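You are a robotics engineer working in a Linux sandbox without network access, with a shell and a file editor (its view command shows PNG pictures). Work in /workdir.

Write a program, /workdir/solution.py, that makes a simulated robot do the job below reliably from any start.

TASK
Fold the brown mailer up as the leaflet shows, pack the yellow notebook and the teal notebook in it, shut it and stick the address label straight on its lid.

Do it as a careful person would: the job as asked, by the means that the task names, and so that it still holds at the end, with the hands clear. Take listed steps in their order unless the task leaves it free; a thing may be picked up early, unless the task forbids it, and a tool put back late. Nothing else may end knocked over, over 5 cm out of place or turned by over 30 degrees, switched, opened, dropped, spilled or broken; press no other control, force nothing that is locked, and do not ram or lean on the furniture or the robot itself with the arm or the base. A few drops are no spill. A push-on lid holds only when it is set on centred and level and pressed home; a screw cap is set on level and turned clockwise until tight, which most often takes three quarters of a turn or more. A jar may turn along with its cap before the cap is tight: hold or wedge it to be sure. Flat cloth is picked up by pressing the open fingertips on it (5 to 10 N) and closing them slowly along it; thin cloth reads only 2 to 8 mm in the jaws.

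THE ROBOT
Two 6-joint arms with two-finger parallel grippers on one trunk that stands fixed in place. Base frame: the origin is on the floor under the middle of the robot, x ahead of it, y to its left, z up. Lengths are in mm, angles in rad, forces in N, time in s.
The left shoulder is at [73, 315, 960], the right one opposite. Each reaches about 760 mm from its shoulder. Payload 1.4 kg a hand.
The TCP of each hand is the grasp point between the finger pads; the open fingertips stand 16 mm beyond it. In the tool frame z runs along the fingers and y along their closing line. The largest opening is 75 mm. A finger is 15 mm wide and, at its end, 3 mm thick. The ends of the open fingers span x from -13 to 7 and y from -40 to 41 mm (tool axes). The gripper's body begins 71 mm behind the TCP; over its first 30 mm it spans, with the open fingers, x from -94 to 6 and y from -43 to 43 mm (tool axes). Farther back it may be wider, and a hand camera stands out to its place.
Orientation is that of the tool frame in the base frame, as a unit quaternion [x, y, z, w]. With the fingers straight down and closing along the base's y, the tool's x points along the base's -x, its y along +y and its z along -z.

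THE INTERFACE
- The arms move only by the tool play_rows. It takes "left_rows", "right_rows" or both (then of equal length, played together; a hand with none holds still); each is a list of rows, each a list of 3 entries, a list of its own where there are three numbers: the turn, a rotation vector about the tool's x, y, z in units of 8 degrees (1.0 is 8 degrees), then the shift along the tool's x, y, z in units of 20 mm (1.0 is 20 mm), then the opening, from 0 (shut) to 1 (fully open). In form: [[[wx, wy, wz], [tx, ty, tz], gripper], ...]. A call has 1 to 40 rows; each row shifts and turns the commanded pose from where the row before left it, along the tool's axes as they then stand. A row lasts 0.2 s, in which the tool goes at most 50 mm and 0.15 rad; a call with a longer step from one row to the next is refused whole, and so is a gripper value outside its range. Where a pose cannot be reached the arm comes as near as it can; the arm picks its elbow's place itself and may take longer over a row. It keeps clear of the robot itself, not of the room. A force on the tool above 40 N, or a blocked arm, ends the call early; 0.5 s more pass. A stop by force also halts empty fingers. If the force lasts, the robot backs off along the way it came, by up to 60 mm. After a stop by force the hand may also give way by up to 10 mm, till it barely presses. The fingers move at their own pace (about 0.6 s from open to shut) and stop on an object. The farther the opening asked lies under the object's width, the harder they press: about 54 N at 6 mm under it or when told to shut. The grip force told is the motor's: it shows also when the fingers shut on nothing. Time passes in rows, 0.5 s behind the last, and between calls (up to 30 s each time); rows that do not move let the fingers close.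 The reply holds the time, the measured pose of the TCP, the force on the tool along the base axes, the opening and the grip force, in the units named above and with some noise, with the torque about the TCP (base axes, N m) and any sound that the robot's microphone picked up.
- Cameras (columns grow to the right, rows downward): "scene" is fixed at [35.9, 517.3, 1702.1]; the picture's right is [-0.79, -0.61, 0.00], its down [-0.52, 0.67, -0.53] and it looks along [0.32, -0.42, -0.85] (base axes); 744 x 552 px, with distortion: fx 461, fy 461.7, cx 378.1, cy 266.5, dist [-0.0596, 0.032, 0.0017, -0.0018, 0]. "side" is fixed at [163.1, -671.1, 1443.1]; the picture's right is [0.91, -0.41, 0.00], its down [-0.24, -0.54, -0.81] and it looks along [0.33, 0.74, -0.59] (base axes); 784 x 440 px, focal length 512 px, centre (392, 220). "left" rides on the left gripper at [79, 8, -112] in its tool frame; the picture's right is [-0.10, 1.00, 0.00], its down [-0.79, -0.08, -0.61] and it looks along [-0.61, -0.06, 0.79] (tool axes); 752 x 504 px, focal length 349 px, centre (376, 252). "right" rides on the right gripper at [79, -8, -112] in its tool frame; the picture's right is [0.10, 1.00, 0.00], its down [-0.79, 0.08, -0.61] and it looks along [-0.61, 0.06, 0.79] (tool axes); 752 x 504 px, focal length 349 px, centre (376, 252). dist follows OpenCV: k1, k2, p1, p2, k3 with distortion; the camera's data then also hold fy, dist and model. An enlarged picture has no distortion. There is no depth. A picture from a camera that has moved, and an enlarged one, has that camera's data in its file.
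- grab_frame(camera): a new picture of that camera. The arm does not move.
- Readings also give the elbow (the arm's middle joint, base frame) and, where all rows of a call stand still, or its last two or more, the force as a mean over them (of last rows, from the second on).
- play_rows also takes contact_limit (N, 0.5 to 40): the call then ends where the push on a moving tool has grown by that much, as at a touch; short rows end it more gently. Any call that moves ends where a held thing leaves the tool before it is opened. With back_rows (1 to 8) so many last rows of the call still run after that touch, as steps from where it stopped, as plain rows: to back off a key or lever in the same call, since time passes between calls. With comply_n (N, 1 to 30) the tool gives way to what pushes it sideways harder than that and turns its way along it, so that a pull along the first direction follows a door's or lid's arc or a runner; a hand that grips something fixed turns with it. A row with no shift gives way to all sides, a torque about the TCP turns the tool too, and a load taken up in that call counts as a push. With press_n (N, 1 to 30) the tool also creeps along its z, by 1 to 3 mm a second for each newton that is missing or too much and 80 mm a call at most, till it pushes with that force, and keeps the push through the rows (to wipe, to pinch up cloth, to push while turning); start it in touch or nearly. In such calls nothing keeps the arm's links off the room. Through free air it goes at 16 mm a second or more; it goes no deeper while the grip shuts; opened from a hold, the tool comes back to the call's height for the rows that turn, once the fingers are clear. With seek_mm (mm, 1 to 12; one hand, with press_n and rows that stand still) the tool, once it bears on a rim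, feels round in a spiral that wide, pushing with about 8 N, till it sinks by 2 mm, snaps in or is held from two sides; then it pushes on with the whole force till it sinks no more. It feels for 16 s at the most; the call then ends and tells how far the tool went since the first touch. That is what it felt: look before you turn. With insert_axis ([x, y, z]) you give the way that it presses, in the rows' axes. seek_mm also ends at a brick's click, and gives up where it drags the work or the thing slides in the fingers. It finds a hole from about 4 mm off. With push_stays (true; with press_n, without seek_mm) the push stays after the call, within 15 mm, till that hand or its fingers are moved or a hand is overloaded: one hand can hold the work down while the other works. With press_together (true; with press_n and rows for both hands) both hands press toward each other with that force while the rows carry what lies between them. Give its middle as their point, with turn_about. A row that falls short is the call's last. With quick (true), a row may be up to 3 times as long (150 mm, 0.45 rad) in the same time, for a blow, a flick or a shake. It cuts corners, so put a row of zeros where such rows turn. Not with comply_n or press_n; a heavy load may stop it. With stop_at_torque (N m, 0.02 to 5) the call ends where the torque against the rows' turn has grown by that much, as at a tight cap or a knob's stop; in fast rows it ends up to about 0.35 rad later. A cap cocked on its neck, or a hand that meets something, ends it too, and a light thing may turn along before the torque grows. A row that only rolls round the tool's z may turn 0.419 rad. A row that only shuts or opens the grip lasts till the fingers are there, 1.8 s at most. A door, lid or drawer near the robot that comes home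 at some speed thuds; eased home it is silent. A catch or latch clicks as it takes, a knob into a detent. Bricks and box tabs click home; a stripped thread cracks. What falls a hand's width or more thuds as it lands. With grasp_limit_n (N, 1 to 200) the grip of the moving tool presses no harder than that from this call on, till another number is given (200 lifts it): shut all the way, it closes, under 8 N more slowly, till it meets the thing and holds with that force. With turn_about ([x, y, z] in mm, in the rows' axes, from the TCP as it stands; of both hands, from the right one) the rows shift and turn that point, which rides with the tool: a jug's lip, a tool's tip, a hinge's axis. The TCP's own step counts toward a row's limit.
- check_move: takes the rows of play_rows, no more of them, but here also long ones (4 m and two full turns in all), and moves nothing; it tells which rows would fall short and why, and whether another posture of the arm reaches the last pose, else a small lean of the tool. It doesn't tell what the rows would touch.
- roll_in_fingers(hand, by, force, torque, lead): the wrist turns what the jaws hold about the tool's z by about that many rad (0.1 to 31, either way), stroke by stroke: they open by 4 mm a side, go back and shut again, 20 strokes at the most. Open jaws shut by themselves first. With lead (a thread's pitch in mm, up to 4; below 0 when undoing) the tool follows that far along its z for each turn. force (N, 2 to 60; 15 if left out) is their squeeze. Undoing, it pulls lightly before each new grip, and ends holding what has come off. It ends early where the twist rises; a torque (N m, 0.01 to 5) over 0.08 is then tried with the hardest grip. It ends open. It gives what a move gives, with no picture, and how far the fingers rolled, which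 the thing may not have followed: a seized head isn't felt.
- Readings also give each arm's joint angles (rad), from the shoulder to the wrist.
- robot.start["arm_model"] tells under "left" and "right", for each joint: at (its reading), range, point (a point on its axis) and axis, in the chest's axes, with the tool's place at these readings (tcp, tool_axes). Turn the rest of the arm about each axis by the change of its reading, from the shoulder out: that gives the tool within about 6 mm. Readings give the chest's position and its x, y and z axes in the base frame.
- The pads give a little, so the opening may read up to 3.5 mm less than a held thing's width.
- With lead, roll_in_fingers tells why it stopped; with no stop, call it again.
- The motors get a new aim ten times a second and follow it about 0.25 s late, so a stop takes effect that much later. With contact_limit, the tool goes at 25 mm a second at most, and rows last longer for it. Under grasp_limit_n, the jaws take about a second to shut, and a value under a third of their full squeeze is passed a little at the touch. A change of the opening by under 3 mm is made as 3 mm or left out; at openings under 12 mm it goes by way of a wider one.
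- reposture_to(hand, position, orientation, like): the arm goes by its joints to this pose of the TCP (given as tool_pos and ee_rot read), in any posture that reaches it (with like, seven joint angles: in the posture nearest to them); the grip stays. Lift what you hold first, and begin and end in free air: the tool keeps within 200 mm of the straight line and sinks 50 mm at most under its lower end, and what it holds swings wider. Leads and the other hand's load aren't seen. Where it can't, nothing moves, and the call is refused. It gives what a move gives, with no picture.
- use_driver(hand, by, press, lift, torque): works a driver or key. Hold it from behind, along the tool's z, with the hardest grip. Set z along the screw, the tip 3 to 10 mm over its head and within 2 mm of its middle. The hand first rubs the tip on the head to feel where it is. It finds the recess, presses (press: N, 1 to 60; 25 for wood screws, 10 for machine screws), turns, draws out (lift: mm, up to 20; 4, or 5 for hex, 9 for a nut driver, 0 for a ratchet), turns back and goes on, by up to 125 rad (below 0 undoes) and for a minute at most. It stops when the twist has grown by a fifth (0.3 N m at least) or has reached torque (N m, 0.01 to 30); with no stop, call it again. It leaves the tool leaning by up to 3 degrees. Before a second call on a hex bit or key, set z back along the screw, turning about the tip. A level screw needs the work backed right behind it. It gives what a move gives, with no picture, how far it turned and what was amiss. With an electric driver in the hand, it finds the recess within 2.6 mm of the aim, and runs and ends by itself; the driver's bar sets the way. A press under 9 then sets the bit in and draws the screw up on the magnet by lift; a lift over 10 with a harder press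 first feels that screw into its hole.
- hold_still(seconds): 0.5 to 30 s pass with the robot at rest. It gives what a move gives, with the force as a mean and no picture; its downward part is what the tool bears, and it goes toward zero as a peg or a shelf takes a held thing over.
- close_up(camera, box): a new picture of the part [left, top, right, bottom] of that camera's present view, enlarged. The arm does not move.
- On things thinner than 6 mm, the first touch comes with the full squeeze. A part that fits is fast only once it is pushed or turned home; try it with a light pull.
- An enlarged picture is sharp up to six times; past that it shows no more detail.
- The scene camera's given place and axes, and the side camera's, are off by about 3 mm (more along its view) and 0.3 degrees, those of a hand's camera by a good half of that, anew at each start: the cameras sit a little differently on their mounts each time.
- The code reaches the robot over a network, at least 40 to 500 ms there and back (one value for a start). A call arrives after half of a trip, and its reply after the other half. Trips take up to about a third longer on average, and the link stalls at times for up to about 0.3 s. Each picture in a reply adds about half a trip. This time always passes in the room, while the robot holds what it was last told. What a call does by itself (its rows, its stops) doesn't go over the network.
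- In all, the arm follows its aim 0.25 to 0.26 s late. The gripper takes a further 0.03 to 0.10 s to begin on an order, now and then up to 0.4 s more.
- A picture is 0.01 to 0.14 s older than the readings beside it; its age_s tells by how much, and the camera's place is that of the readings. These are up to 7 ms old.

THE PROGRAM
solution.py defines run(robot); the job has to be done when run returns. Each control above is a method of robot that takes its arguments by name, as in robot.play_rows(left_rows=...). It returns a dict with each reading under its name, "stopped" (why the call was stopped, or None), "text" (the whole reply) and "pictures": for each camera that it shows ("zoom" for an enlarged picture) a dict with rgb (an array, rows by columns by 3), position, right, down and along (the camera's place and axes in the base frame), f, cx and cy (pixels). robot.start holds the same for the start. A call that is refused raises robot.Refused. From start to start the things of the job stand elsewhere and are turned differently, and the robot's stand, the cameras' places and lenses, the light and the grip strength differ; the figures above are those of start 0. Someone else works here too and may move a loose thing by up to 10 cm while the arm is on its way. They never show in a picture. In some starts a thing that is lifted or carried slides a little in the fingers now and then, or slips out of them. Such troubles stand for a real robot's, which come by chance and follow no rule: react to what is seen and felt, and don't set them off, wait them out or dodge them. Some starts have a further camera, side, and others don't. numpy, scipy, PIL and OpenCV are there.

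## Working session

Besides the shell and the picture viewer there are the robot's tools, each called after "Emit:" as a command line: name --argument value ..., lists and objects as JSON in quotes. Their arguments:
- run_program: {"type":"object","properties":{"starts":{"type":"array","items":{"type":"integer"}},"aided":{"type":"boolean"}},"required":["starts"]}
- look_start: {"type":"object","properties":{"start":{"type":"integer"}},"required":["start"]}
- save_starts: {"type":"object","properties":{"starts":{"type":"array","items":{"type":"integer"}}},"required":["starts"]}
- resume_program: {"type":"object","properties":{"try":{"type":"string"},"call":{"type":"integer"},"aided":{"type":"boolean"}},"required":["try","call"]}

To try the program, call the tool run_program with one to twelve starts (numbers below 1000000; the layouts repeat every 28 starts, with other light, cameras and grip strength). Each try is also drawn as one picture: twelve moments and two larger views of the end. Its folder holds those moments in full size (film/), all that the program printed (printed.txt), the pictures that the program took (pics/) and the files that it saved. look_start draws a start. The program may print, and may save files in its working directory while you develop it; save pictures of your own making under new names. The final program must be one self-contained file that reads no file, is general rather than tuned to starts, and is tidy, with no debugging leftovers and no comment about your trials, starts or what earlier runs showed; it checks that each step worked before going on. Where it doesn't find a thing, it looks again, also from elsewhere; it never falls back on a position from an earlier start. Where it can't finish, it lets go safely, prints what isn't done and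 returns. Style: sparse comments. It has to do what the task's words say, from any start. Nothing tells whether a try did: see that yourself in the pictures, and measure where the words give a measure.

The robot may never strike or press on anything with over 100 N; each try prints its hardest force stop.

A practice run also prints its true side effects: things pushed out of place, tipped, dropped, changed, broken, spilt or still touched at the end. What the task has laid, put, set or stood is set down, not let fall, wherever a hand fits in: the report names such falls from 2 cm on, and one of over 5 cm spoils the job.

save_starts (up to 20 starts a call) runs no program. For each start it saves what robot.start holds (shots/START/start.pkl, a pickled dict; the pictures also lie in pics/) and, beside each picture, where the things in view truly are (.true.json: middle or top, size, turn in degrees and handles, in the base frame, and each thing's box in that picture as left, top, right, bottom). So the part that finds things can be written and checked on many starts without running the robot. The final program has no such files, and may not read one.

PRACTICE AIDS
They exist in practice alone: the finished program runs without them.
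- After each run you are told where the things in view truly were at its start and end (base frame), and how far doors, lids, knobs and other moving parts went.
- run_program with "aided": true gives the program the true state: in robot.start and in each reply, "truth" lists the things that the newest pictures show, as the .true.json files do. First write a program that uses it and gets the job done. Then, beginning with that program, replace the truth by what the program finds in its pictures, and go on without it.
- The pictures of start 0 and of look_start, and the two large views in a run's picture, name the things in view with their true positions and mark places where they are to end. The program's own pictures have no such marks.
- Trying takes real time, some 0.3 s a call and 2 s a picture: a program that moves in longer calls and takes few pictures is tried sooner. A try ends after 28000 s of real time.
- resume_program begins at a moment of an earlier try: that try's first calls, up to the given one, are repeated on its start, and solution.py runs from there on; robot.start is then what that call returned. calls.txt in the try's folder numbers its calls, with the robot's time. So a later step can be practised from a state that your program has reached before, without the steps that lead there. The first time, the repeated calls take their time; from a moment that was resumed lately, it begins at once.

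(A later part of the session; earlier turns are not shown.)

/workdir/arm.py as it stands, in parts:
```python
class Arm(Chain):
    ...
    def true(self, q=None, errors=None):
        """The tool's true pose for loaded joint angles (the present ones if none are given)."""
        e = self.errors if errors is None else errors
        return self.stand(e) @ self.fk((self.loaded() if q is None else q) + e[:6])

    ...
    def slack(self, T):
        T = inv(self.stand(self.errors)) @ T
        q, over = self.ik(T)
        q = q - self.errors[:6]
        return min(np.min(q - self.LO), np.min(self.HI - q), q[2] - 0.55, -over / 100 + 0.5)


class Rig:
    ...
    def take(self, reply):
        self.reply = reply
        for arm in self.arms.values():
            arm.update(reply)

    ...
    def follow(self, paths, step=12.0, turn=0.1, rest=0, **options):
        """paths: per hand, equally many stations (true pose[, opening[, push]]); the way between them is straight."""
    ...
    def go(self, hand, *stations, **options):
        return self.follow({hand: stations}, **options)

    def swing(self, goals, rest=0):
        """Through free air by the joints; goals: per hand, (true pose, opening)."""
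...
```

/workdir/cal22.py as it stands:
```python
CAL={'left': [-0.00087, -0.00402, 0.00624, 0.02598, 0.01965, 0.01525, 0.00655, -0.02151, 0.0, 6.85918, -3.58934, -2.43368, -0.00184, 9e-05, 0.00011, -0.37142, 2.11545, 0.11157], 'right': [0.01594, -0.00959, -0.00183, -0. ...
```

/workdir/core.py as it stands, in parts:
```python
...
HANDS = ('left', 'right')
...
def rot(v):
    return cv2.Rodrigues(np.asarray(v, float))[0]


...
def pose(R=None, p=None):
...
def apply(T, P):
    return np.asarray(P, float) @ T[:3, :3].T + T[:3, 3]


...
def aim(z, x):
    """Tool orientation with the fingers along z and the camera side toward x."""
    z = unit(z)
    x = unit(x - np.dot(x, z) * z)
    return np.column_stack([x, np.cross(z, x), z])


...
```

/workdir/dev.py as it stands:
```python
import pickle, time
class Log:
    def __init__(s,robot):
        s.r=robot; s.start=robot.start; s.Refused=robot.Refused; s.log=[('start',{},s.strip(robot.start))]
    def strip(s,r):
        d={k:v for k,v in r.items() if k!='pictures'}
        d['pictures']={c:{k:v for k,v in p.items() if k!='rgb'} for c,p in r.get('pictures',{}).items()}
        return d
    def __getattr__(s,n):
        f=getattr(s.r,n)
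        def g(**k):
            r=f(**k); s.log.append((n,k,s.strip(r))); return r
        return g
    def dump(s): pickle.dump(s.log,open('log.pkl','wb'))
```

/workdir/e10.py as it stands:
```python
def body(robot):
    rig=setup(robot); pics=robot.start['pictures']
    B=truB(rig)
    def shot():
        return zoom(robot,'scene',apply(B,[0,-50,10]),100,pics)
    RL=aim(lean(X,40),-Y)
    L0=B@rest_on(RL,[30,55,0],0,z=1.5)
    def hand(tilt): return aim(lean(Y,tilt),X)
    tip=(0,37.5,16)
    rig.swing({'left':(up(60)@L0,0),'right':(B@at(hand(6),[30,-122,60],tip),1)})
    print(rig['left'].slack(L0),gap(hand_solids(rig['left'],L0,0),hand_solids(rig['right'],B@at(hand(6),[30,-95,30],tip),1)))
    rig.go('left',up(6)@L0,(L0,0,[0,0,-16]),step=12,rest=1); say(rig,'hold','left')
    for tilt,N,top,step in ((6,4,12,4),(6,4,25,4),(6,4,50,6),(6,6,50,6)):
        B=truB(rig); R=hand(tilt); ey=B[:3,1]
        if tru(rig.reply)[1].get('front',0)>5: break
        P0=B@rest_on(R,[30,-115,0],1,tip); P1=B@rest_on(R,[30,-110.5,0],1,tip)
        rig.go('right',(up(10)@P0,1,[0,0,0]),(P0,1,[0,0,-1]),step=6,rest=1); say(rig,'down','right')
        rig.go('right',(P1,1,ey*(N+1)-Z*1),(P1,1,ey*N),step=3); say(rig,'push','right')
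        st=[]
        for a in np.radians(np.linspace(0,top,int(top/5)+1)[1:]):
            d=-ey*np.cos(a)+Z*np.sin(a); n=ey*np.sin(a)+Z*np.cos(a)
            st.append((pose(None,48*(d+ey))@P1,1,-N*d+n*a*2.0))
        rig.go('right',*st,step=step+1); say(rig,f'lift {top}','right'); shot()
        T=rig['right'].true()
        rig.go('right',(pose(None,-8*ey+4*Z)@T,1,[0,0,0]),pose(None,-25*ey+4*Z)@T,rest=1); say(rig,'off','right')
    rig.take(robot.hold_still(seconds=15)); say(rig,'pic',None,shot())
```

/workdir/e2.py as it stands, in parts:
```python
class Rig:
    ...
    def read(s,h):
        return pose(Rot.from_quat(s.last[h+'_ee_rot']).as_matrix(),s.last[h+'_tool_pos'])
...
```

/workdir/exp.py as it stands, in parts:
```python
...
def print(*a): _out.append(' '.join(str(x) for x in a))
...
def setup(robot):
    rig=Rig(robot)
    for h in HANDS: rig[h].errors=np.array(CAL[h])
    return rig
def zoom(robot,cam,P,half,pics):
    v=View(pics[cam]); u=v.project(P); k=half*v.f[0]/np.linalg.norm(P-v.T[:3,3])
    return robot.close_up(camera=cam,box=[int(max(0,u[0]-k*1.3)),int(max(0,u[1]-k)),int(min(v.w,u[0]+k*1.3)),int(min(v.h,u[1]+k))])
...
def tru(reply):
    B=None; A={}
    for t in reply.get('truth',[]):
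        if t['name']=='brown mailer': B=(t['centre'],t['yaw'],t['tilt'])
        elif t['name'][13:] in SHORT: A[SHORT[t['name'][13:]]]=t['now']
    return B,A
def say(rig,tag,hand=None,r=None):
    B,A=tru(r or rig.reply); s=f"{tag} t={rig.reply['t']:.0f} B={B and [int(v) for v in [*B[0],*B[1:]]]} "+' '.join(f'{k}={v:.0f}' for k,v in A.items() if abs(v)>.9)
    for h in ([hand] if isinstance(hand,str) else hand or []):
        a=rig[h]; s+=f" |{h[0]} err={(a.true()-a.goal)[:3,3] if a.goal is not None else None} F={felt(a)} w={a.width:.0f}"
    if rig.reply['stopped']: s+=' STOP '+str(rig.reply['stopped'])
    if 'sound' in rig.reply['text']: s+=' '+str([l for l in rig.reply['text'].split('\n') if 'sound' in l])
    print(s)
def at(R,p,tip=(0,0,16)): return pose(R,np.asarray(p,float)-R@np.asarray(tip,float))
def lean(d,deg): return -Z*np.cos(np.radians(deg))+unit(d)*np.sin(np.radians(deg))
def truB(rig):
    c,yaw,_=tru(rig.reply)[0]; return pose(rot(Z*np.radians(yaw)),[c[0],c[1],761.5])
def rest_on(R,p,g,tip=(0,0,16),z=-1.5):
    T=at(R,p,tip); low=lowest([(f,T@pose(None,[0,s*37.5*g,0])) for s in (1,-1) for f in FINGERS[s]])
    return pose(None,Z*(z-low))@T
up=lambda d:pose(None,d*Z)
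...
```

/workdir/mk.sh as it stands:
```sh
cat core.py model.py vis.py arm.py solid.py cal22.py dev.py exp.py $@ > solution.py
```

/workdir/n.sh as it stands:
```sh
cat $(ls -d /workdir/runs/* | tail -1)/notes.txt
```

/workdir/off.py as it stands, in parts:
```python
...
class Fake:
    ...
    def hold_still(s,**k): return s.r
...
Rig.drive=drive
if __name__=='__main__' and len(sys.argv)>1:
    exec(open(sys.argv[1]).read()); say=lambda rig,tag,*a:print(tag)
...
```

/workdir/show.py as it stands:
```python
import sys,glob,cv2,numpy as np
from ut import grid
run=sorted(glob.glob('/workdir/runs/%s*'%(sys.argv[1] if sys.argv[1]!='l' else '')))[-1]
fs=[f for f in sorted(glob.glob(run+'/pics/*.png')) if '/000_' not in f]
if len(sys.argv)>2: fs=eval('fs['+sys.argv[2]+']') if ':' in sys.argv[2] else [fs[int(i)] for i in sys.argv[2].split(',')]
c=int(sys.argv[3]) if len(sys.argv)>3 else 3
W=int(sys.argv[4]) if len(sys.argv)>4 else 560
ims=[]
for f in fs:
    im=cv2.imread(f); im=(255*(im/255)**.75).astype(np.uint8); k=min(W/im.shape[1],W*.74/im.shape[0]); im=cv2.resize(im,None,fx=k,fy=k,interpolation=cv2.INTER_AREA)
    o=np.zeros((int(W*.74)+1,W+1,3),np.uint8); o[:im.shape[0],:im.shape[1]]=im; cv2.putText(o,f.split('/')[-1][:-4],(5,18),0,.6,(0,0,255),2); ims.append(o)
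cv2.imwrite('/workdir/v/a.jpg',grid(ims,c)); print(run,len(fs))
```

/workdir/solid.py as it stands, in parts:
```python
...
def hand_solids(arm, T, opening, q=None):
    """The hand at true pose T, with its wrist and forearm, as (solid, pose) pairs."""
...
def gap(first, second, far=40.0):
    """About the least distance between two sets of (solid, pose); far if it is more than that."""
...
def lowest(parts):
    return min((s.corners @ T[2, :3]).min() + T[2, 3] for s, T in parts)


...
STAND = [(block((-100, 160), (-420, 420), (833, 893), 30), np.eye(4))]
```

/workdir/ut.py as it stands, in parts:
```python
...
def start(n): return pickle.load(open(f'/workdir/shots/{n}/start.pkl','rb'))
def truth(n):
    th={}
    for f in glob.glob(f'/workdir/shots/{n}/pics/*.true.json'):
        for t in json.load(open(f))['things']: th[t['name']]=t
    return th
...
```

```bash
cd /workdir && cat >> off.py <<'EOF'
def tool(az,tilt,roll):
    """lean toward azimuth az (deg) by tilt; roll = azimuth of tool x before leaning"""
    a,t,r=np.radians([az,tilt,roll]); return rot(t*np.array([np.sin(a),-np.cos(a),0]))@aim(-Z,[np.cos(r),np.sin(r),0])
def search(f,lo,hi,n=300,seed=0,top=3):
    rng=np.random.default_rng(seed); lo,hi=np.array(lo,float),np.array(hi,float)
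    P=[(f(x),x) for x in lo+(hi-lo)*rng.random((n,len(lo)))]; P.sort(key=lambda t:-t[0]); out=[]
    for s,x in P[:top]:
        for k in range(n//3):
            y=np.clip(x+(hi-lo)*rng.normal(size=len(x))*.12*(1-k/(n/2.6)),lo,hi); t=f(y)
            if t>s: s,x=t,y
        out.append((s,x)); print(round(float(s),1),np.round(x))
    return max(out,key=lambda t:t[0])[1]
EOF
python - <<'EOF'
s=open('/workdir/off.py').read()
i=s.index("if __name__"); j=s.index("def tool(")
t=s[j:s.index("def search")]
open('/workdir/off.py','w').write(s[:i]+s[s.index("def search"):]+s[i:j])
open('/workdir/exp.py','a').write(t)
EOF
cat > t11.py <<'EOF'
exec(open('off.py').read())
rig=setup(Fake(22)); B=truB(rig); L,R=rig['left'],rig['right']
def f(p):
    H=B@rest_on(tool(*p[:3]),[30,p[3],0],0,z=1.5); s=L.slack(H)*100
    if s<0: return s-100
    SH=hand_solids(L,H,0); s=min(s,lowest(SH[8:])-760)
    RP=aim(lean(Y,6),X); RP=rot(Y*np.radians(p[4]))@RP
    for q in ([30,-115,0],[30,-90,36]):
        T=B@at(RP,q,(0,37.5,16)); S=hand_solids(R,T,1); s=min(s,R.slack(T)*100,gap(S,SH+STAND))
    return s
search(f,[-60,0,-200,-20,0],[90,55,20,55,25])
EOF
python t11.py
```

```text
32.4 [ -13.   45. -117.   49.   16.]
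28.7 [ -22.   47. -155.   31.   19.]
28.6 [ -19.   48. -140.   36.   15.]
```

```bash
cd /workdir && python - <<'EOF'
s=open('e10.py').read()
s=s.replace("RL=aim(lean(X,40),-Y)","RL=tool(-13,45,-117)").replace("[30,55,0]","[30,49,0]").replace("return aim(lean(Y,tilt),X)","return rot(Y*np.radians(10))@aim(lean(Y,tilt),X)")
s=s.replace("    rig.swing({'left':(up(60)@L0,0),'right':(B@at(hand(6),[30,-122,60],tip),1)})","    rig.swing({'right':(B@at(hand(6),[30,-122,60],tip),1)}); rig.swing({'left':(up(60)@L0,0)})")
open('e10.py','w').write(s)
EOF
python off.py e10.py | head -12; sh mk.sh e10.py
```

```text
0.35433082134823335 34.85000803945901
hold
down
push
lift 12
off
down
push
lift 25
off
down
push
```

Emit:
run_program --starts '[22]' --aided true

```text
start 22: the program ran to its end; ended at 62 s after 25 calls; force stops 0; side effects: sampler is still touched; picture: runs/018_start22/film.png
truly, at the start (base frame, mm): brown mailer middle [450.0, 13.0, 761.0], turned -83.0 degrees; yellow notebook middle [465.0, 356.0, 815.0], turned -180.0 degrees; brown mailer inside top [454.0, 14.0, 763.0], turned -83.0 degrees; teal notebook middle [451.0, 302.0, 815.0], turned -180.0 degrees; address label middle [583.0, -292.0, 835.0], turned -88.0 degrees; brown mailer left front ear middle [351.0, 125.0, 761.0], turned to -0.0 degrees (shut 90.0, open 0.0); brown mailer left inner wall middle [429.0, 189.0, 761.0], turned to 0.0 degrees (shut 90.0, open 0.0); brown mailer left wall top middle [432.0, 162.0, 761.0], turned to 0.0 degrees (shut 90.0, open 0.0); brown mailer left outer wall middle [435.0, 135.0, 761.0], turned to 0.0 degrees (shut 90.0, open 0.0); brown mailer front wall middle [364.0, 3.0, 761.0], turned to 0.0 degrees (shut 90.0,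 open 0.0); brown mailer right front ear middle [379.0, -118.0, 761.0], turned to -0.0 degrees (shut 90.0, open 0.0); sample holder middle [458.0, 329.0, 776.0], turned -105.0 degrees; brown mailer left back ear middle [520.0, 145.0, 761.0], turned to 0.0 degrees (shut 90.0, open 0.0); brown mailer right outer wall middle [464.0, -108.0, 761.0], turned to 0.0 degrees (shut 90.0, open 0.0); brown mailer right wall top middle [467.0, -136.0, 761.0], turned to 0.0 degrees (shut 90.0, open 0.0); brown mailer right inner wall middle [470.0, -162.0, 761.0], turned to 0.0 degrees (shut 90.0, open 0.0)
truly, at the end (base frame, mm): brown mailer middle [453.0, 16.0, 761.0], turned -83.0 degrees; yellow notebook middle [465.0, 356.0, 815.0], turned -180.0 degrees; brown mailer inside top [457.0, 16.0, 763.0], turned -83.0 degrees; teal notebook middle [451.0, 302.0, 815.0], turned -180.0 degrees; address label middle [583.0, -292.0, 835.0], turned -88.0 degrees; brown mailer back wall middle [539.0, 26.0, 762.0], turned to 0.1 degrees (shut 90.0, open 0.0); brown mailer front wall middle [367.0, 5.0, 762.0], turned to -0.0 degrees (shut 90.0, open 0.0); brown mailer right back ear middle [553.0, -95.0, 762.0], turned to 0.0 degrees (shut 90.0, open 0.0); brown mailer right front ear middle [383.0, -116.0, 762.0], turned to 0.0 degrees (shut 90.0, open 0.0); brown mailer right outer wall middle [468.0, -106.0, 762.0], turned to 0.1 degrees (shut 90.0, open 0.0); brown mailer lid middle [623.0, 36.0, 762.0], turned to -0.0 degrees (shut 90.0, open 0.0); brown mailer left back ear middle [523.0, 147.0, 762.0], turned to 0.0 degrees (shut 90.0, open 0.0); brown mailer right wall top middle [471.0, -133.0, 762.0], turned to -0.0 degrees (shut 90.0, open 0.0); brown mailer left outer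 wall middle [438.0, 137.0, 762.0], turned to 0.1 degrees (shut 90.0, open 0.0); brown mailer right lid wing middle [638.0, -67.0, 762.0], turned to 0.0 degrees (shut 90.0, open 0.0); brown mailer left front ear middle [354.0, 127.0, 762.0], turned to -0.0 degrees (shut 90.0, open 0.0)
truly, parts that move: brown mailer left front ear turns from 90 (shut) to 0 (open) degrees: -0 at the start, -0 to -0 on the way, -0 at the end; brown mailer left inner wall turns from 90 (shut) to 0 (open) degrees: 0 at the start, 0 to 0 on the way, 0 at the end; brown mailer left wall top turns from 90 (shut) to 0 (open) degrees: 0 at the start, 0 to 0 on the way, 0 at the end; brown mailer left outer wall turns from 90 (shut) to 0 (open) degrees: 0 at the start, 0 to 0.1 on the way, 0.1 at the end; brown mailer front wall turns from 90 (shut) to 0 (open) degrees: 0 at the start, 0 to 3.6 on the way, -0 at the end; brown mailer right front ear turns from 90 (shut) to 0 (open) degrees: -0 at the start, -0 to -0 on the way, 0 at the end; brown mailer left back ear turns from 90 (shut) to 0 (open) degrees: 0 at the start, 0 to 0 on the way, 0 at the end; brown mailer right outer wall turns from 90 (shut) to 0 (open) degrees: 0 at the start, 0 to 0.1 on the way, 0.1 at the end
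```

```bash
cd /workdir && sh n.sh | cut -c1-200; python show.py l : 3 560
```

```text
0.35433082134823335 34.85000803945901
hold t=9 B=[450, 13, 761, -83, 0]  |l err=[-2.2  6.  -7.8] F=[  0.3  -0.4 -16.4] w=0
down t=13 B=[450, 13, 761, -83, 0]  |r err=[-3.8 -0.1  0.8] F=[ 0.4  0.1 -1.4] w=75
push t=14 B=[450, 14, 761, -83, 0]  |r err=[3.1 2.3 2.5] F=[ 3.4  0.7 -0.2] w=75
lift 12 t=16 B=[450, 14, 762, -83, 0] front=4 |r err=[ 2.4  1.8 -4.5] F=[3.2 0.1 3.5] w=75
off t=18 B=[450, 14, 761, -83, 0] front=1 |r err=[ 0.1 -0.4 -0.9] F=[ 0.2 -0.2  0.2] w=75
down t=20 B=[450, 14, 761, -83, 0] front=1 |r err=[-2.6 -0.9  0.4] F=[ 0.4  0.3 -2.7] w=75
push t=22 B=[451, 14, 761, -83, 0]  |r err=[3.9 1.7 1.9] F=[3.2 0.6 0.4] w=75
lift 25 t=24 B=[451, 14, 761, -83, 0]  |r err=[27.2  9.4  7.5] F=[-0.4 -0.3  1. ] w=75
off t=26 B=[451, 14, 761, -83, 0]  |r err=[ 0.1 -1.6 -1.1] F=[ 0.2 -0.   0.2] w=75
down t=28 B=[451, 14, 761, -83, 0]  |r err=[-2.4 -0.   0.4] F=[ 0.6  0.2 -3. ] w=75
push t=30 B=[452, 15, 761, -83, 0]  |r err=[3.2 1.5 2.3] F=[2.9 0.5 0.9] w=75
lift 50 t=33 B=[452, 15, 761, -83, 0]  |r err=[24.3  7.6  3.8] F=[-0.2 -0.2 -0.4] w=75
off t=35 B=[452, 15, 761, -83, 0]  |r err=[ 0.  -0.7 -1.6] F=[ 0.1 -0.1  0.4] w=75
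down t=38 B=[452, 15, 761, -83, 0]  |r err=[-2.7 -2.9  0.4] F=[ 0.4  0.2 -1.4] w=75
push t=40 B=[453, 15, 761, -83, 0]  |r err=[4.4 1.5 2.3] F=[5.  0.8 0.7] w=75
lift 50 t=42 B=[453, 16, 761, -83, 0]  |r err=[31.3  9.3  3.3] F=[ 0.  -0.2 -0.7] w=75
off t=45 B=[453, 16, 761, -83, 0]  |r err=[-0.6 -1.2 -1.4] F=[-0.2 -0.1  0.8] w=75
pic t=61 B=[453, 16, 761, -83, 0] 
/workdir/runs/018_start22 5
```

```bash
cd /workdir
cat > e10.py <<'EOF'
def body(robot):
    rig=setup(robot); pics=robot.start['pictures']
    B=truB(rig)
    def shot():
        return zoom(robot,'scene',apply(B,[120,-40,10]),100,pics)
    RL=tool(30,25,-90)
    R=aim(lean(-X,3),-Y); tip=(0,-37.5,16)
    for name,y,x0,L,hx in (('outerR',0,199.2,101,-30),('fearR',-82,153.5,58.5,-50)):
      B=truB(rig); L0=B@rest_on(RL,[hx,y,0],0,z=1.5)
      rig.swing({'right':(B@at(R,[x0+10,y,60],tip),1),'left':(up(60)@L0,0)})
      rig.go('left',up(6)@L0,(L0,0,[0,0,-14]),step=12,rest=1); say(rig,'hold','left')
      for N,top,step in ((3,10,6),(3,20,10),(3,40,12)):
        B=truB(rig); ex=B[:3,0]
        if tru(rig.reply)[1].get(name,0)>8: break
        P0=B@rest_on(R,[x0+4,y,0],1,tip); P1=B@rest_on(R,[x0,y,0],1,tip)
        rig.go('right',(up(10)@P0,1,[0,0,0]),(P0,1,[0,0,-1]),step=6,rest=1); say(rig,'down','right')
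        rig.go('right',(P1,1,-ex*(N+2)-Z*2),step=3); say(rig,'push','right')
        st=[]
        for a in np.radians(np.linspace(0,top,3)[1:]):
            d=ex*np.cos(a)+Z*np.sin(a); n=-ex*np.sin(a)+Z*np.cos(a)
            st.append((pose(None,L*(d-ex))@P1,1,-N*d+n*.5))
        rig.go('right',*st,step=step+1); say(rig,f'lift {top}','right'); shot()
        T=rig['right'].true()
        rig.go('right',(pose(None,8*ex+2*Z)@T,1,[0,0,0]),pose(None,25*ex+2*Z)@T,rest=1); say(rig,'off','right')
      rig.take(robot.hold_still(seconds=15)); say(rig,'wait')
      rig.follow({h:[(up(60)@rig[h].true(),None,[0,0,0])] for h in HANDS})
EOF
python off.py e10.py | grep -A1 '!!'; sh mk.sh e10.py
```

```text
  !! {'right slack': 5.9}
hold
```

Emit:
run_program --starts '[22]' --aided true

```text
start 22: the program ran to its end; ended at 93 s after 38 calls; force stops 0; side effects: none; picture: runs/019_start22/film.png
truly, at the start (base frame, mm): brown mailer middle [450.0, 13.0, 761.0], turned -83.0 degrees; yellow notebook middle [465.0, 356.0, 815.0], turned -180.0 degrees; brown mailer inside top [454.0, 14.0, 763.0], turned -83.0 degrees; teal notebook middle [451.0, 302.0, 815.0], turned -180.0 degrees; address label middle [583.0, -292.0, 835.0], turned -88.0 degrees; brown mailer left front ear middle [351.0, 125.0, 761.0], turned to -0.0 degrees (shut 90.0, open 0.0); brown mailer left inner wall middle [429.0, 189.0, 761.0], turned to 0.0 degrees (shut 90.0, open 0.0); brown mailer left wall top middle [432.0, 162.0, 761.0], turned to 0.0 degrees (shut 90.0, open 0.0); brown mailer left outer wall middle [435.0, 135.0, 761.0], turned to 0.0 degrees (shut 90.0, open 0.0); brown mailer front wall middle [364.0, 3.0, 761.0], turned to 0.0 degrees (shut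 90.0, open 0.0); brown mailer right front ear middle [379.0, -118.0, 761.0], turned to -0.0 degrees (shut 90.0, open 0.0); sample holder middle [458.0, 329.0, 776.0], turned -105.0 degrees; brown mailer left back ear middle [520.0, 145.0, 761.0], turned to 0.0 degrees (shut 90.0, open 0.0); brown mailer right outer wall middle [464.0, -108.0, 761.0], turned to 0.0 degrees (shut 90.0, open 0.0); brown mailer right wall top middle [467.0, -136.0, 761.0], turned to 0.0 degrees (shut 90.0, open 0.0); brown mailer right inner wall middle [470.0, -162.0, 761.0], turned to 0.0 degrees (shut 90.0, open 0.0)
truly, at the end (base frame, mm): brown mailer middle [441.0, 20.0, 762.0], turned -84.0 degrees; yellow notebook middle [465.0, 356.0, 815.0], turned -180.0 degrees; brown mailer inside top [445.0, 20.0, 763.0], turned -84.0 degrees; teal notebook middle [451.0, 302.0, 815.0], turned -180.0 degrees; address label middle [583.0, -292.0, 835.0], turned -88.0 degrees; brown mailer left front ear middle [343.0, 132.0, 762.0], turned to 0.0 degrees (shut 90.0, open 0.0); brown mailer front wall middle [355.0, 10.0, 762.0], turned to -0.0 degrees (shut 90.0, open 0.0); brown mailer right front ear middle [369.0, -110.0, 769.0], turned to 15.9 degrees (shut 90.0, open 0.0); brown mailer left outer wall middle [428.0, 141.0, 762.0], turned to 0.0 degrees (shut 90.0, open 0.0); brown mailer right outer wall middle [454.0, -102.0, 762.0], turned to -0.0 degrees (shut 90.0, open 0.0); brown mailer right wall top middle [457.0, -129.0, 762.0], turned to 0.7 degrees (shut 90.0, open 0.0); brown mailer left wall top middle [425.0, 169.0, 762.0], turned to -0.0 degrees (shut 90.0, open 0.0); brown mailer right inner wall middle [460.0, -156.0, 762.0], turned to 0.9 degrees (shut 90.0, open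 0.0); brown mailer left inner wall middle [422.0, 195.0, 762.0], turned to -0.0 degrees (shut 90.0, open 0.0); brown mailer left back ear middle [513.0, 150.0, 762.0], turned to 0.0 degrees (shut 90.0, open 0.0); brown mailer back wall middle [527.0, 29.0, 762.0], turned to -0.0 degrees (shut 90.0, open 0.0)
truly, parts that move: brown mailer left front ear turns from 90 (shut) to 0 (open) degrees: -0 at the start, -0 to -0 on the way, 0 at the end; brown mailer left inner wall turns from 90 (shut) to 0 (open) degrees: 0 at the start, 0 to 0 on the way, -0 at the end; brown mailer left wall top turns from 90 (shut) to 0 (open) degrees: 0 at the start, 0 to 0 on the way, -0 at the end; brown mailer left outer wall turns from 90 (shut) to 0 (open) degrees: 0 at the start, 0 to 0 on the way, 0 at the end; brown mailer front wall turns from 90 (shut) to 0 (open) degrees: 0 at the start, 0 to 0 on the way, -0 at the end; brown mailer right front ear turns from 90 (shut) to 0 (open) degrees: -0 at the start, -0 to 39.8 on the way, 15.9 at the end; brown mailer left back ear turns from 90 (shut) to 0 (open) degrees: 0 at the start, 0 to 0 on the way, 0 at the end; brown mailer right outer wall turns from 90 (shut) to 0 (open) degrees: 0 at the start, 0 to 11.6 on the way, -0 at the end
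```

```bash
cd /workdir && sh n.sh | cut -c1-200; python show.py l : 3 560
```

```text
hold t=6 B=[450, 13, 761, -83, 0]  |l err=[-6.3  6.5 -4.3] F=[  0.6  -0.9 -15.2] w=0
down t=9 B=[450, 13, 761, -83, 0]  |r err=[-0.6 -2.2  0.3] F=[ 0.  -0.  -0.8] w=75
push t=10 B=[450, 13, 761, -83, 0]  |r err=[-1.1  3.2  1.2] F=[-0.6  4.2 -2.1] w=75
lift 10 t=12 B=[450, 13, 761, -83, 0] innerR=2 topR=3 outerR=6 |r err=[-1.1  2.6 -1.7] F=[-0.2  2.4  0.5] w=75
off t=14 B=[450, 13, 761, -83, 0] innerR=1 topR=1 |r err=[-0.9 -0.  -1.3] F=[ 0.2  0.3 -0.1] w=75
down t=16 B=[450, 13, 761, -83, 0] innerR=1 topR=1 |r err=[-0.7 -1.4  0.2] F=[ 0.2  0.1 -1.4] w=75
push t=18 B=[450, 13, 761, -83, 0] innerR=1 topR=1 |r err=[-1.2  3.   1.1] F=[-0.4  4.3 -3.1] w=75
lift 20 t=19 B=[450, 13, 761, -83, 0] innerR=6 topR=7 outerR=12 |r err=[-1.5  2.3 -3.4] F=[-0.2  2.5  1. ] w=75
off t=22 B=[450, 13, 761, -83, 0]  |r err=[-1.3 -0.7 -0.7] F=[0.2 0.3 0. ] w=75
down t=24 B=[450, 13, 761, -83, 0]  |r err=[-0.7 -2.1  0.2] F=[-0.   0.1 -0.3] w=75
push t=25 B=[450, 13, 761, -83, 0]  |r err=[-1.   3.6  1.2] F=[-0.4  4.3 -2.5] w=75
lift 40 t=27 B=[450, 13, 761, -83, 0]  |r err=[-1.6 12.1 -4. ] F=[-0.1 -0.   0.7] w=75
off t=30 B=[450, 13, 761, -83, 0]  |r err=[-1.4  0.1 -1. ] F=[ 0.1 -0.2  0.5] w=75
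wait t=46 B=[450, 13, 761, -83, 0] 
hold t=52 B=[445, 17, 762, -83, 0]  |l err=[-7.5  7.6 -3.4] F=[  0.9  -1.5 -16.2] w=0
down t=55 B=[445, 17, 762, -83, 0]  |r err=[-1.4 -1.5  0.5] F=[ 0.2  0.  -0.9] w=75
push t=57 B=[445, 17, 762, -83, 0]  |r err=[-2.1  3.3  1.3] F=[-0.2  4.3 -2.2] w=75
lift 10 t=58 B=[445, 17, 762, -83, 0] fearR=8 |r err=[-1.8  2.1 -0.5] F=[ 0.1  2.2 -0.1] w=75
off t=60 B=[445, 17, 762, -83, 0]  |r err=[-0.6 -0.4  0.8] F=[-0.1  0.3 -0.1] w=75
down t=62 B=[445, 17, 762, -83, 0]  |r err=[-0.4 -1.3  0.6] F=[-0.3 -0.1 -1.8] w=75
push t=64 B=[445, 17, 762, -83, 0]  |r err=[-1.4  3.3  1.3] F=[-0.4  4.1 -1.6] w=75
lift 20 t=65 B=[445, 17, 762, -83, 0] fearR=17 |r err=[-1.4  1.5 -1.7] F=[-0.2  2.4  1.6] w=75
off t=67 B=[445, 17, 762, -83, 0] fearR=2 |r err=[-2.4 -1.  -0.5] F=[0.1 0.3 0.6] w=75
down t=69 B=[445, 17, 762, -83, 0] fearR=2 |r err=[-1.5 -1.7  0.2] F=[-0.2  0.  -1.3] w=75
push t=71 B=[445, 17, 762, -83, 0] fearR=2 |r err=[-2.1  3.6  1.4] F=[-0.1  4.4 -2.7] w=75
lift 40 t=72 B=[445, 17, 762, -83, 0] fearR=39 |r err=[-2.1  1.  -1.9] F=[-0.1  2.3 -0. ] w=75
off t=74 B=[445, 17, 762, -83, 0] fearR=16 |r err=[-1.1 -1.   0.7] F=[-0.   0.2 -0.1] w=75
wait t=90 B=[445, 17, 762, -83, 0] fearR=16
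/workdir/runs/019_start22 6
```

```bash
cd /workdir
cat t2.py t5.py t6.py e2.py
```

```text
for f in ('core','model','vis'): exec(open(f+'.py').read())
from ut import loadpic,save,grid,glob,pickle
import sys
run=sys.argv[1]
L=pickle.load(open(run+'/log.pkl','rb'))
m=[t for t in L[0][2]['truth'] if t['name']=='brown mailer'][0]
B=pose(rot(Z*np.radians(m['yaw'])),[*m['centre'][:2],761.5])
ims=[];data=[]
fs=sorted(glob.glob(run+'/pics/*_[lr]*.png'))[2:]
idx=[i for i,l in enumerate(L) if l[0]=='grab_frame' and l[1]['camera'] in HANDS]
for f,i in zip(fs,idx):
    h=L[i][1]['camera']; r=L[i-1][2]
    v=View(loadpic(f))
    dark=cv2.morphologyEx(((v.light<85)&(v.warm<12)).astype(np.uint8),cv2.MORPH_OPEN,np.ones((6,6)))
    v.hidden=cv2.dilate(dark,np.ones((7,7))).astype(np.float32)
    P=apply(B,FLAT); N=FLAT_OUT@B[:3,:3].T
    T=v.T.copy()
    for reach in (40,30,20,12,8,5,3,2):
        uv=v.project(P,T); n=v.project(P+N,T)-uv; t=v.project(P+np.cross(Z,N),T)-uv
        nn=np.c_[t[:,1],-t[:,0]]; nn*=np.sign((nn*n).sum(1))[:,None]/np.linalg.norm(nn,axis=1)[:,None]
        d,ok=find_edges(v,v.warm,uv,nn,reach,6); ok&=v.inside(uv,3)
        tgt=(uv+d[:,None]*nn)[ok]
        res=lambda x:((v.project(P[ok],nudge(T,x))-tgt)*nn[ok]).sum(1)
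        x,H=solve(res,np.zeros(6),[1e-4]*3+[.05]*3,(np.zeros(6),[.03]*3+[6]*3),scale=max(reach*.5,1))
        e=res(x);T=nudge(T,x)
    D=inv(v.T)@T
    Tr=pose(Rot.from_quat(r[h+'_ee_rot']).as_matrix(),r[h+'_tool_pos'])
    print(h,ok.sum(),'%.2f'%np.std(e),np.degrees(rotvec(D[:3,:3])),D[:3,3],np.sqrt(np.diag(np.linalg.inv(H)))[3:])
    data.append(dict(h=h,Tr=Tr,C0=v.T,C=T,P=FLAT[ok],N=FLAT_OUT[ok],tgt=tgt,n=nn[ok],e=e,q=np.delete(r[h+'_joint angles'],2),B=B,g=r[h+'_gripper_width']))
    im=np.clip(v.rgb,0,255).astype(np.uint8)
    for a,b in zip(v.project(P,T),ok): cv2.circle(im,np.int32(a),1,(0,255,0) if b else (255,0,0))
    ims.append(cv2.resize(im,None,fx=.66,fy=.66,interpolation=cv2.INTER_AREA))
save('a.jpg',grid(ims[::4],4))
pickle.dump(data,open(run+'/cal.pkl','wb'))
exec(open('t3.py').read().split("for h in HANDS:")[0])
groups=dict(off=[3]*6,flex=[1]*6,lash=[1]*6,dir=[1]*6,cam=[.2]*3+[2]*3,base=[1,1,.01,8,8,8],link=[3]*6,gain=[1]*6,tool=[2,2,.01,5,5,5])
for h in HANDS:
    c=Chain(h); D=[d for d in data if d['h']==h]
    M=np.mean([inv(d['Tr'])@d['C0'] for d in D],0); U,_,V=np.linalg.svd(M[:3,:3]); M[:3,:3]=U@V
    prev=None
    for d in D:
        d['q']=c.ik(d['C0']@inv(M))[0]; d['tau']=gtorque(c,d['q']); d['dir']=np.sign(d['q']-prev) if prev is not None else np.zeros(6); prev=d['q']
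    for use in ('off cam base','off cam base dir','off cam base dir flex','off cam base dir flex lash','off cam base dir flex lash link','off cam base dir flex lash gain'):
        use=use.split(); sig=np.concatenate([groups[u] for u in use])
        def par(x): 
            p={k:np.zeros(6) for k in groups}; p.update({u:x[6*i:6*i+6] for i,u in enumerate(use)}); return p
        dg=lambda v:np.r_[np.radians(v[:3]),v[3:]]
        def cam(p,d):
            q=d['q']+np.radians(p['off']+p['flex']*d['tau']+p['lash']*np.tanh(d['tau']/.03)+p['dir']*d['dir']+p['gain']*(d['q']-c.REST))
            Ls=c.links(q); T=Ls[-1]@c.tool; l=p['link']
            T[:3,3]+=Ls[0][:3,:3]@[l[0],0,0]+Ls[1][:3,:3]@[0,0,l[1]]+Ls[2][:3,:3]@[l[2],0,0]+Ls[3][:3,:3]@[l[3],0,l[4]]+Ls[4][:3,:3]@[0,l[5],0]
            Tb=pose(None,c.base)
            return nudge(nudge(Tb,dg(p['base']))@inv(Tb)@T@M,dg(p['cam']))
        def res(x):
            p=par(x)
            return np.concatenate([((proj(apply(d['B'],d['P']),cam(p,d))-d['tgt'])*d['n']).sum(1)[np.abs(d['e'])<.8][::3] for d in D]+[.5*x/sig])
        s=least_squares(res,np.zeros(len(sig))); p=par(s.x)
        E=np.array([np.r_[np.degrees(rotvec(e[:3,:3])),e[:3,3]] for e in [inv(cam(p,d)@inv(M))@(d['C']@inv(M)) for d in D]])
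        print(h,use,'rms px %.2f'%np.sqrt(np.mean(s.fun[:-len(sig)]**2)),'tcp err',E.std(0))
        if len(use)>4: print('    ',' '.join(f'{u} {p[u]}' for u in use))
for f in ('core','model','vis','arm'): exec(open(f+'.py').read())
import pickle
from ut import start
np.set_printoptions(precision=2)
data=pickle.load(open('runs/005_start22/cal.pkl','rb')); s=start(22)
f=348.9;cc=np.array([375.5,251.5])
def proj(P,T):
    C=(P-T[:3,3])@T[:3,:3]; return C[:,:2]/C[:,2:]*f+cc
out={}
for h in HANDS:
    a=Arm(h,s); D=[d for d in data if d['h']==h]; prev=None
    a.mount=pose(np.array([[-.0995*a.s,.995,0],[-.7872,-.0787*a.s,-.6117],[-.6087,-.0609*a.s,.7911]]).T,[79.1,7.9*a.s,-112.5]); print(inv(a.mount)@Arm(h,s).mount)
    for d in D:
        q=a.ik(d['C0']@inv(a.mount))[0]; d['ql']=q+a.sag(q)-a.PLAY*(np.sign(q-prev) if prev is not None else 0); prev=q
    res=lambda x:np.concatenate([((proj(apply(d['B'],d['P']),a.camera(d['ql'],x))-d['tgt'])*d['n']).sum(1)[::3] for d in D])
    x=np.zeros(18)
    for sc in (20,5,1): x,H=solve(res,x,a.SIGMA*1e-3,(np.zeros(18),a.SIGMA),scale=sc)
    print(np.std(res(x)),x/a.SIGMA); out[h]=np.round(x,5).tolist()
open('cal22.py','w').write('CAL='+repr(out)+'\n')
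class Rig:
    def __init__(s,robot):
        s.r=robot; s.last=robot.start
        s.chain={h:Chain(h) for h in HANDS}
        s.cmd={h:s.read(h) for h in HANDS}; s.g={h:1. for h in HANDS}
    def read(s,h):
        return pose(Rot.from_quat(s.last[h+'_ee_rot']).as_matrix(),s.last[h+'_tool_pos'])
    def goq(s,h,T,g=None,v=30):
        c=s.chain[h]; q0=c.ik(s.cmd[h])[0]; q1=c.ik(T)[0]
        if g is not None: s.g[h]=g
        n=int(np.ceil(max(np.abs(q1-q0).sum()/.14,np.linalg.norm(T[:3,3]-s.cmd[h][:3,3])/v,1)))
        rows=[];A=s.cmd[h]
        for i in range(1,n+1):
            B=c.fk(q0+(q1-q0)*i/n); D=inv(A)@B; A=B
            rows.append([(rotvec(D[:3,:3])/np.radians(8)).tolist(),(D[:3,3]/20).tolist(),s.g[h]])
        rows+= [[[0,0,0],[0,0,0],s.g[h]]]*2
        for i in range(0,len(rows),40): s.last=s.r.play_rows(**{h+'_rows':rows[i:i+40]})
        s.cmd[h]=T
        D=inv(T)@s.read(h); print(h,n,s.read(h)[:3,3]-T[:3,3],np.degrees(rotvec(D[:3,:3])),s.last['stopped'])
def run(robot):
    robot=Log(robot)
    try: body(robot)
    finally: robot.dump()
def body(robot):
    rig=Rig(robot)
    c=[t for t in robot.start['truth'] if t['name']=='brown mailer'][0]['centre']
    rng=np.random.default_rng(1)
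    park={h:pose(aim(-Z,-X),[250,400*Chain(h).s,1000]) for h in HANDS}
    for h in HANDS: rig.goq(h,park[h],1)
    for h in HANDS:
        ch=rig.chain[h]; k=0
        while k<22:
            R=rot([rng.uniform(-.7,.7),rng.uniform(-.9,.4),0])@rot(Z*rng.uniform(-2,2))@aim(-Z,-X)
            look=R@unit([-.4,0,.9])
            if look[2]>-.6: continue
            tgt=np.array(c)+[rng.uniform(0,80),rng.uniform(-40,40),0]
            p=tgt-look*rng.uniform(230,340)-R@[79,0,-112]
            T=pose(R,p)
            if ch.margin(T)<.1 or p[2]<870 or p[0]>560 or abs(p[1])>200: continue
            k+=1
            rig.goq(h,T,1.0 if k%3 else 0.0)
            robot.grab_frame(camera=h)
        rig.goq(h,park[h],1)
    robot.grab_frame(camera='scene');robot.grab_frame(camera='side')
```

```bash
cd /workdir && python - <<'EOF'
from ut import *
for n in range(28):
    th=truth(n); s=start(n)
    g=lambda k:(np.round(th[k]['centre'][:2]).astype(int).tolist(),int(th[k]['yaw'])) if k in th else None
    print(n,g('brown mailer'),g('sample holder'),g('label feeder'),g('address label'),[k for k in th if not k.startswith('brown') and k not in('sample holder','label feeder','address label','yellow notebook','teal notebook')],np.round(s['left_tool_pos']).astype(int),np.round(s['right_tool_pos']).astype(int))
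EOF
```

```text
0 ([456, 115], -112) ([463, 421], -107) ([469, -269], -84) ([429, -273], -84) [] [201 525 975] [269 -26 975]
1 ([531, -132], 33) None ([464, -372], -124) ([431, -350], -124) [] [310 123 976] [ 300 -145  975]
2 ([470, 18], 169) ([554, 224], -99) None ([411, -460], -84) [] [309 127 975] [ 301 -143 1000]
3 ([410, 1], -128) ([383, 267], -85) None ([408, -492], -54) [] [307 133 975] [ 303 -141  975]
4 ([400, 63], 138) ([479, 285], -76) None ([308, -336], -109) [] [317 235 975] [ 317 -104  975]
5 ([493, -44], 16) ([474, 326], -58) None ([493, -323], -75) [] [295 156 976] [ 303 -139  975]
6 ([353, 106], -68) ([335, 403], -125) None ([470, -310], -94) [] [ 269  290 1008] [272 -13 975]
7 ([475, 90], -51) ([423, 334], -110) ([403, -299], -87) ([362, -301], -87) [] [317 273 975] [270 -47 975]
8 ([419, 160], -77) None None ([530, -225], -101) [] [198 521 974] [272   3 975]
9 ([427, 75], -117) ([490, 445], -110) ([442, -272], -74) ([403, -283], -74) [] [ 202  513 1018] [ 300 -395  974]
10 ([351, 180], -70) ([319, 449], -112) None ([291, -187], -93) [] [252 345 976] [270  44 975]
11 ([399, 237], -177) ([360, 402], -90) None ([438, -232], -108) [] [308 437 975] [268  46 975]
12 ([425, -58], -9) None None ([393, -377], -82) [] [ 254   96 1018] [ 310 -122  975]
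13 ([544, -162], 109) ([423, 225], -95) None ([545, -441], -120) [] [269  51 976] [ 234 -491 1002]
14 ([481, 75], -109) ([470, 371], -102) None ([597, -300], -76) [] [223 507 975] [269 -49 975]
15 ([396, -33], -106) None None ([568, -345], -91) [] [344 194 975] [ 313 -107  975]
16 ([421, 45], -128) ([391, 327], -96) None ([501, -273], -75) [] [313 239 974] [265 -68 975]
17 ([453, 72], -45) ([536, 396], -90) ([461, -221], -68) ([423, -237], -68) [] [ 307  294 1018] [270 -45 975]
18 ([458, 233], -157) ([485, 449], -58) ([413, -218], -108) ([375, -206], -108) [] [316 423 975] [273  18 975]
19 ([400, 119], 163) ([403, 358], -85) None ([278, -277], -113) [] [312 243 975] [272  -6 975]
20 ([528, -68], 47) None None ([490, -404], -121) [] [ 256   96 1024] [ 294 -156  998]
21 ([340, -13], -104) ([371, 343], -61) None ([489, -255], -76) [] [292 162 976] [ 258  -86 1024]
22 ([450, 13], -83) ([458, 329], -105) None ([583, -292], -88) [] [343 196 975] [264 -70 975]
23 ([513, -113], 36) ([537, 302], -74) None ([463, -406], -109) [] [304 138 975] [ 256  -93 1010]
24 ([386, 0], -80) None None ([519, -202], -87) [] [344 263 974] [318 -97 975]
25 ([410, -5], -52) ([369, 373], -123) ([556, -317], -118) ([520, -297], -118) [] [ 282  181 1017] [ 286 -424  974]
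26 ([468, -71], -39) ([461, 244], -67) ([417, -305], -61) ([381, -324], -61) [] [318  97 976] [ 317 -107  975]
27 ([442, -94], 66) None None ([461, -432], -128) [] [264  71 976] [ 306 -141  978]
```

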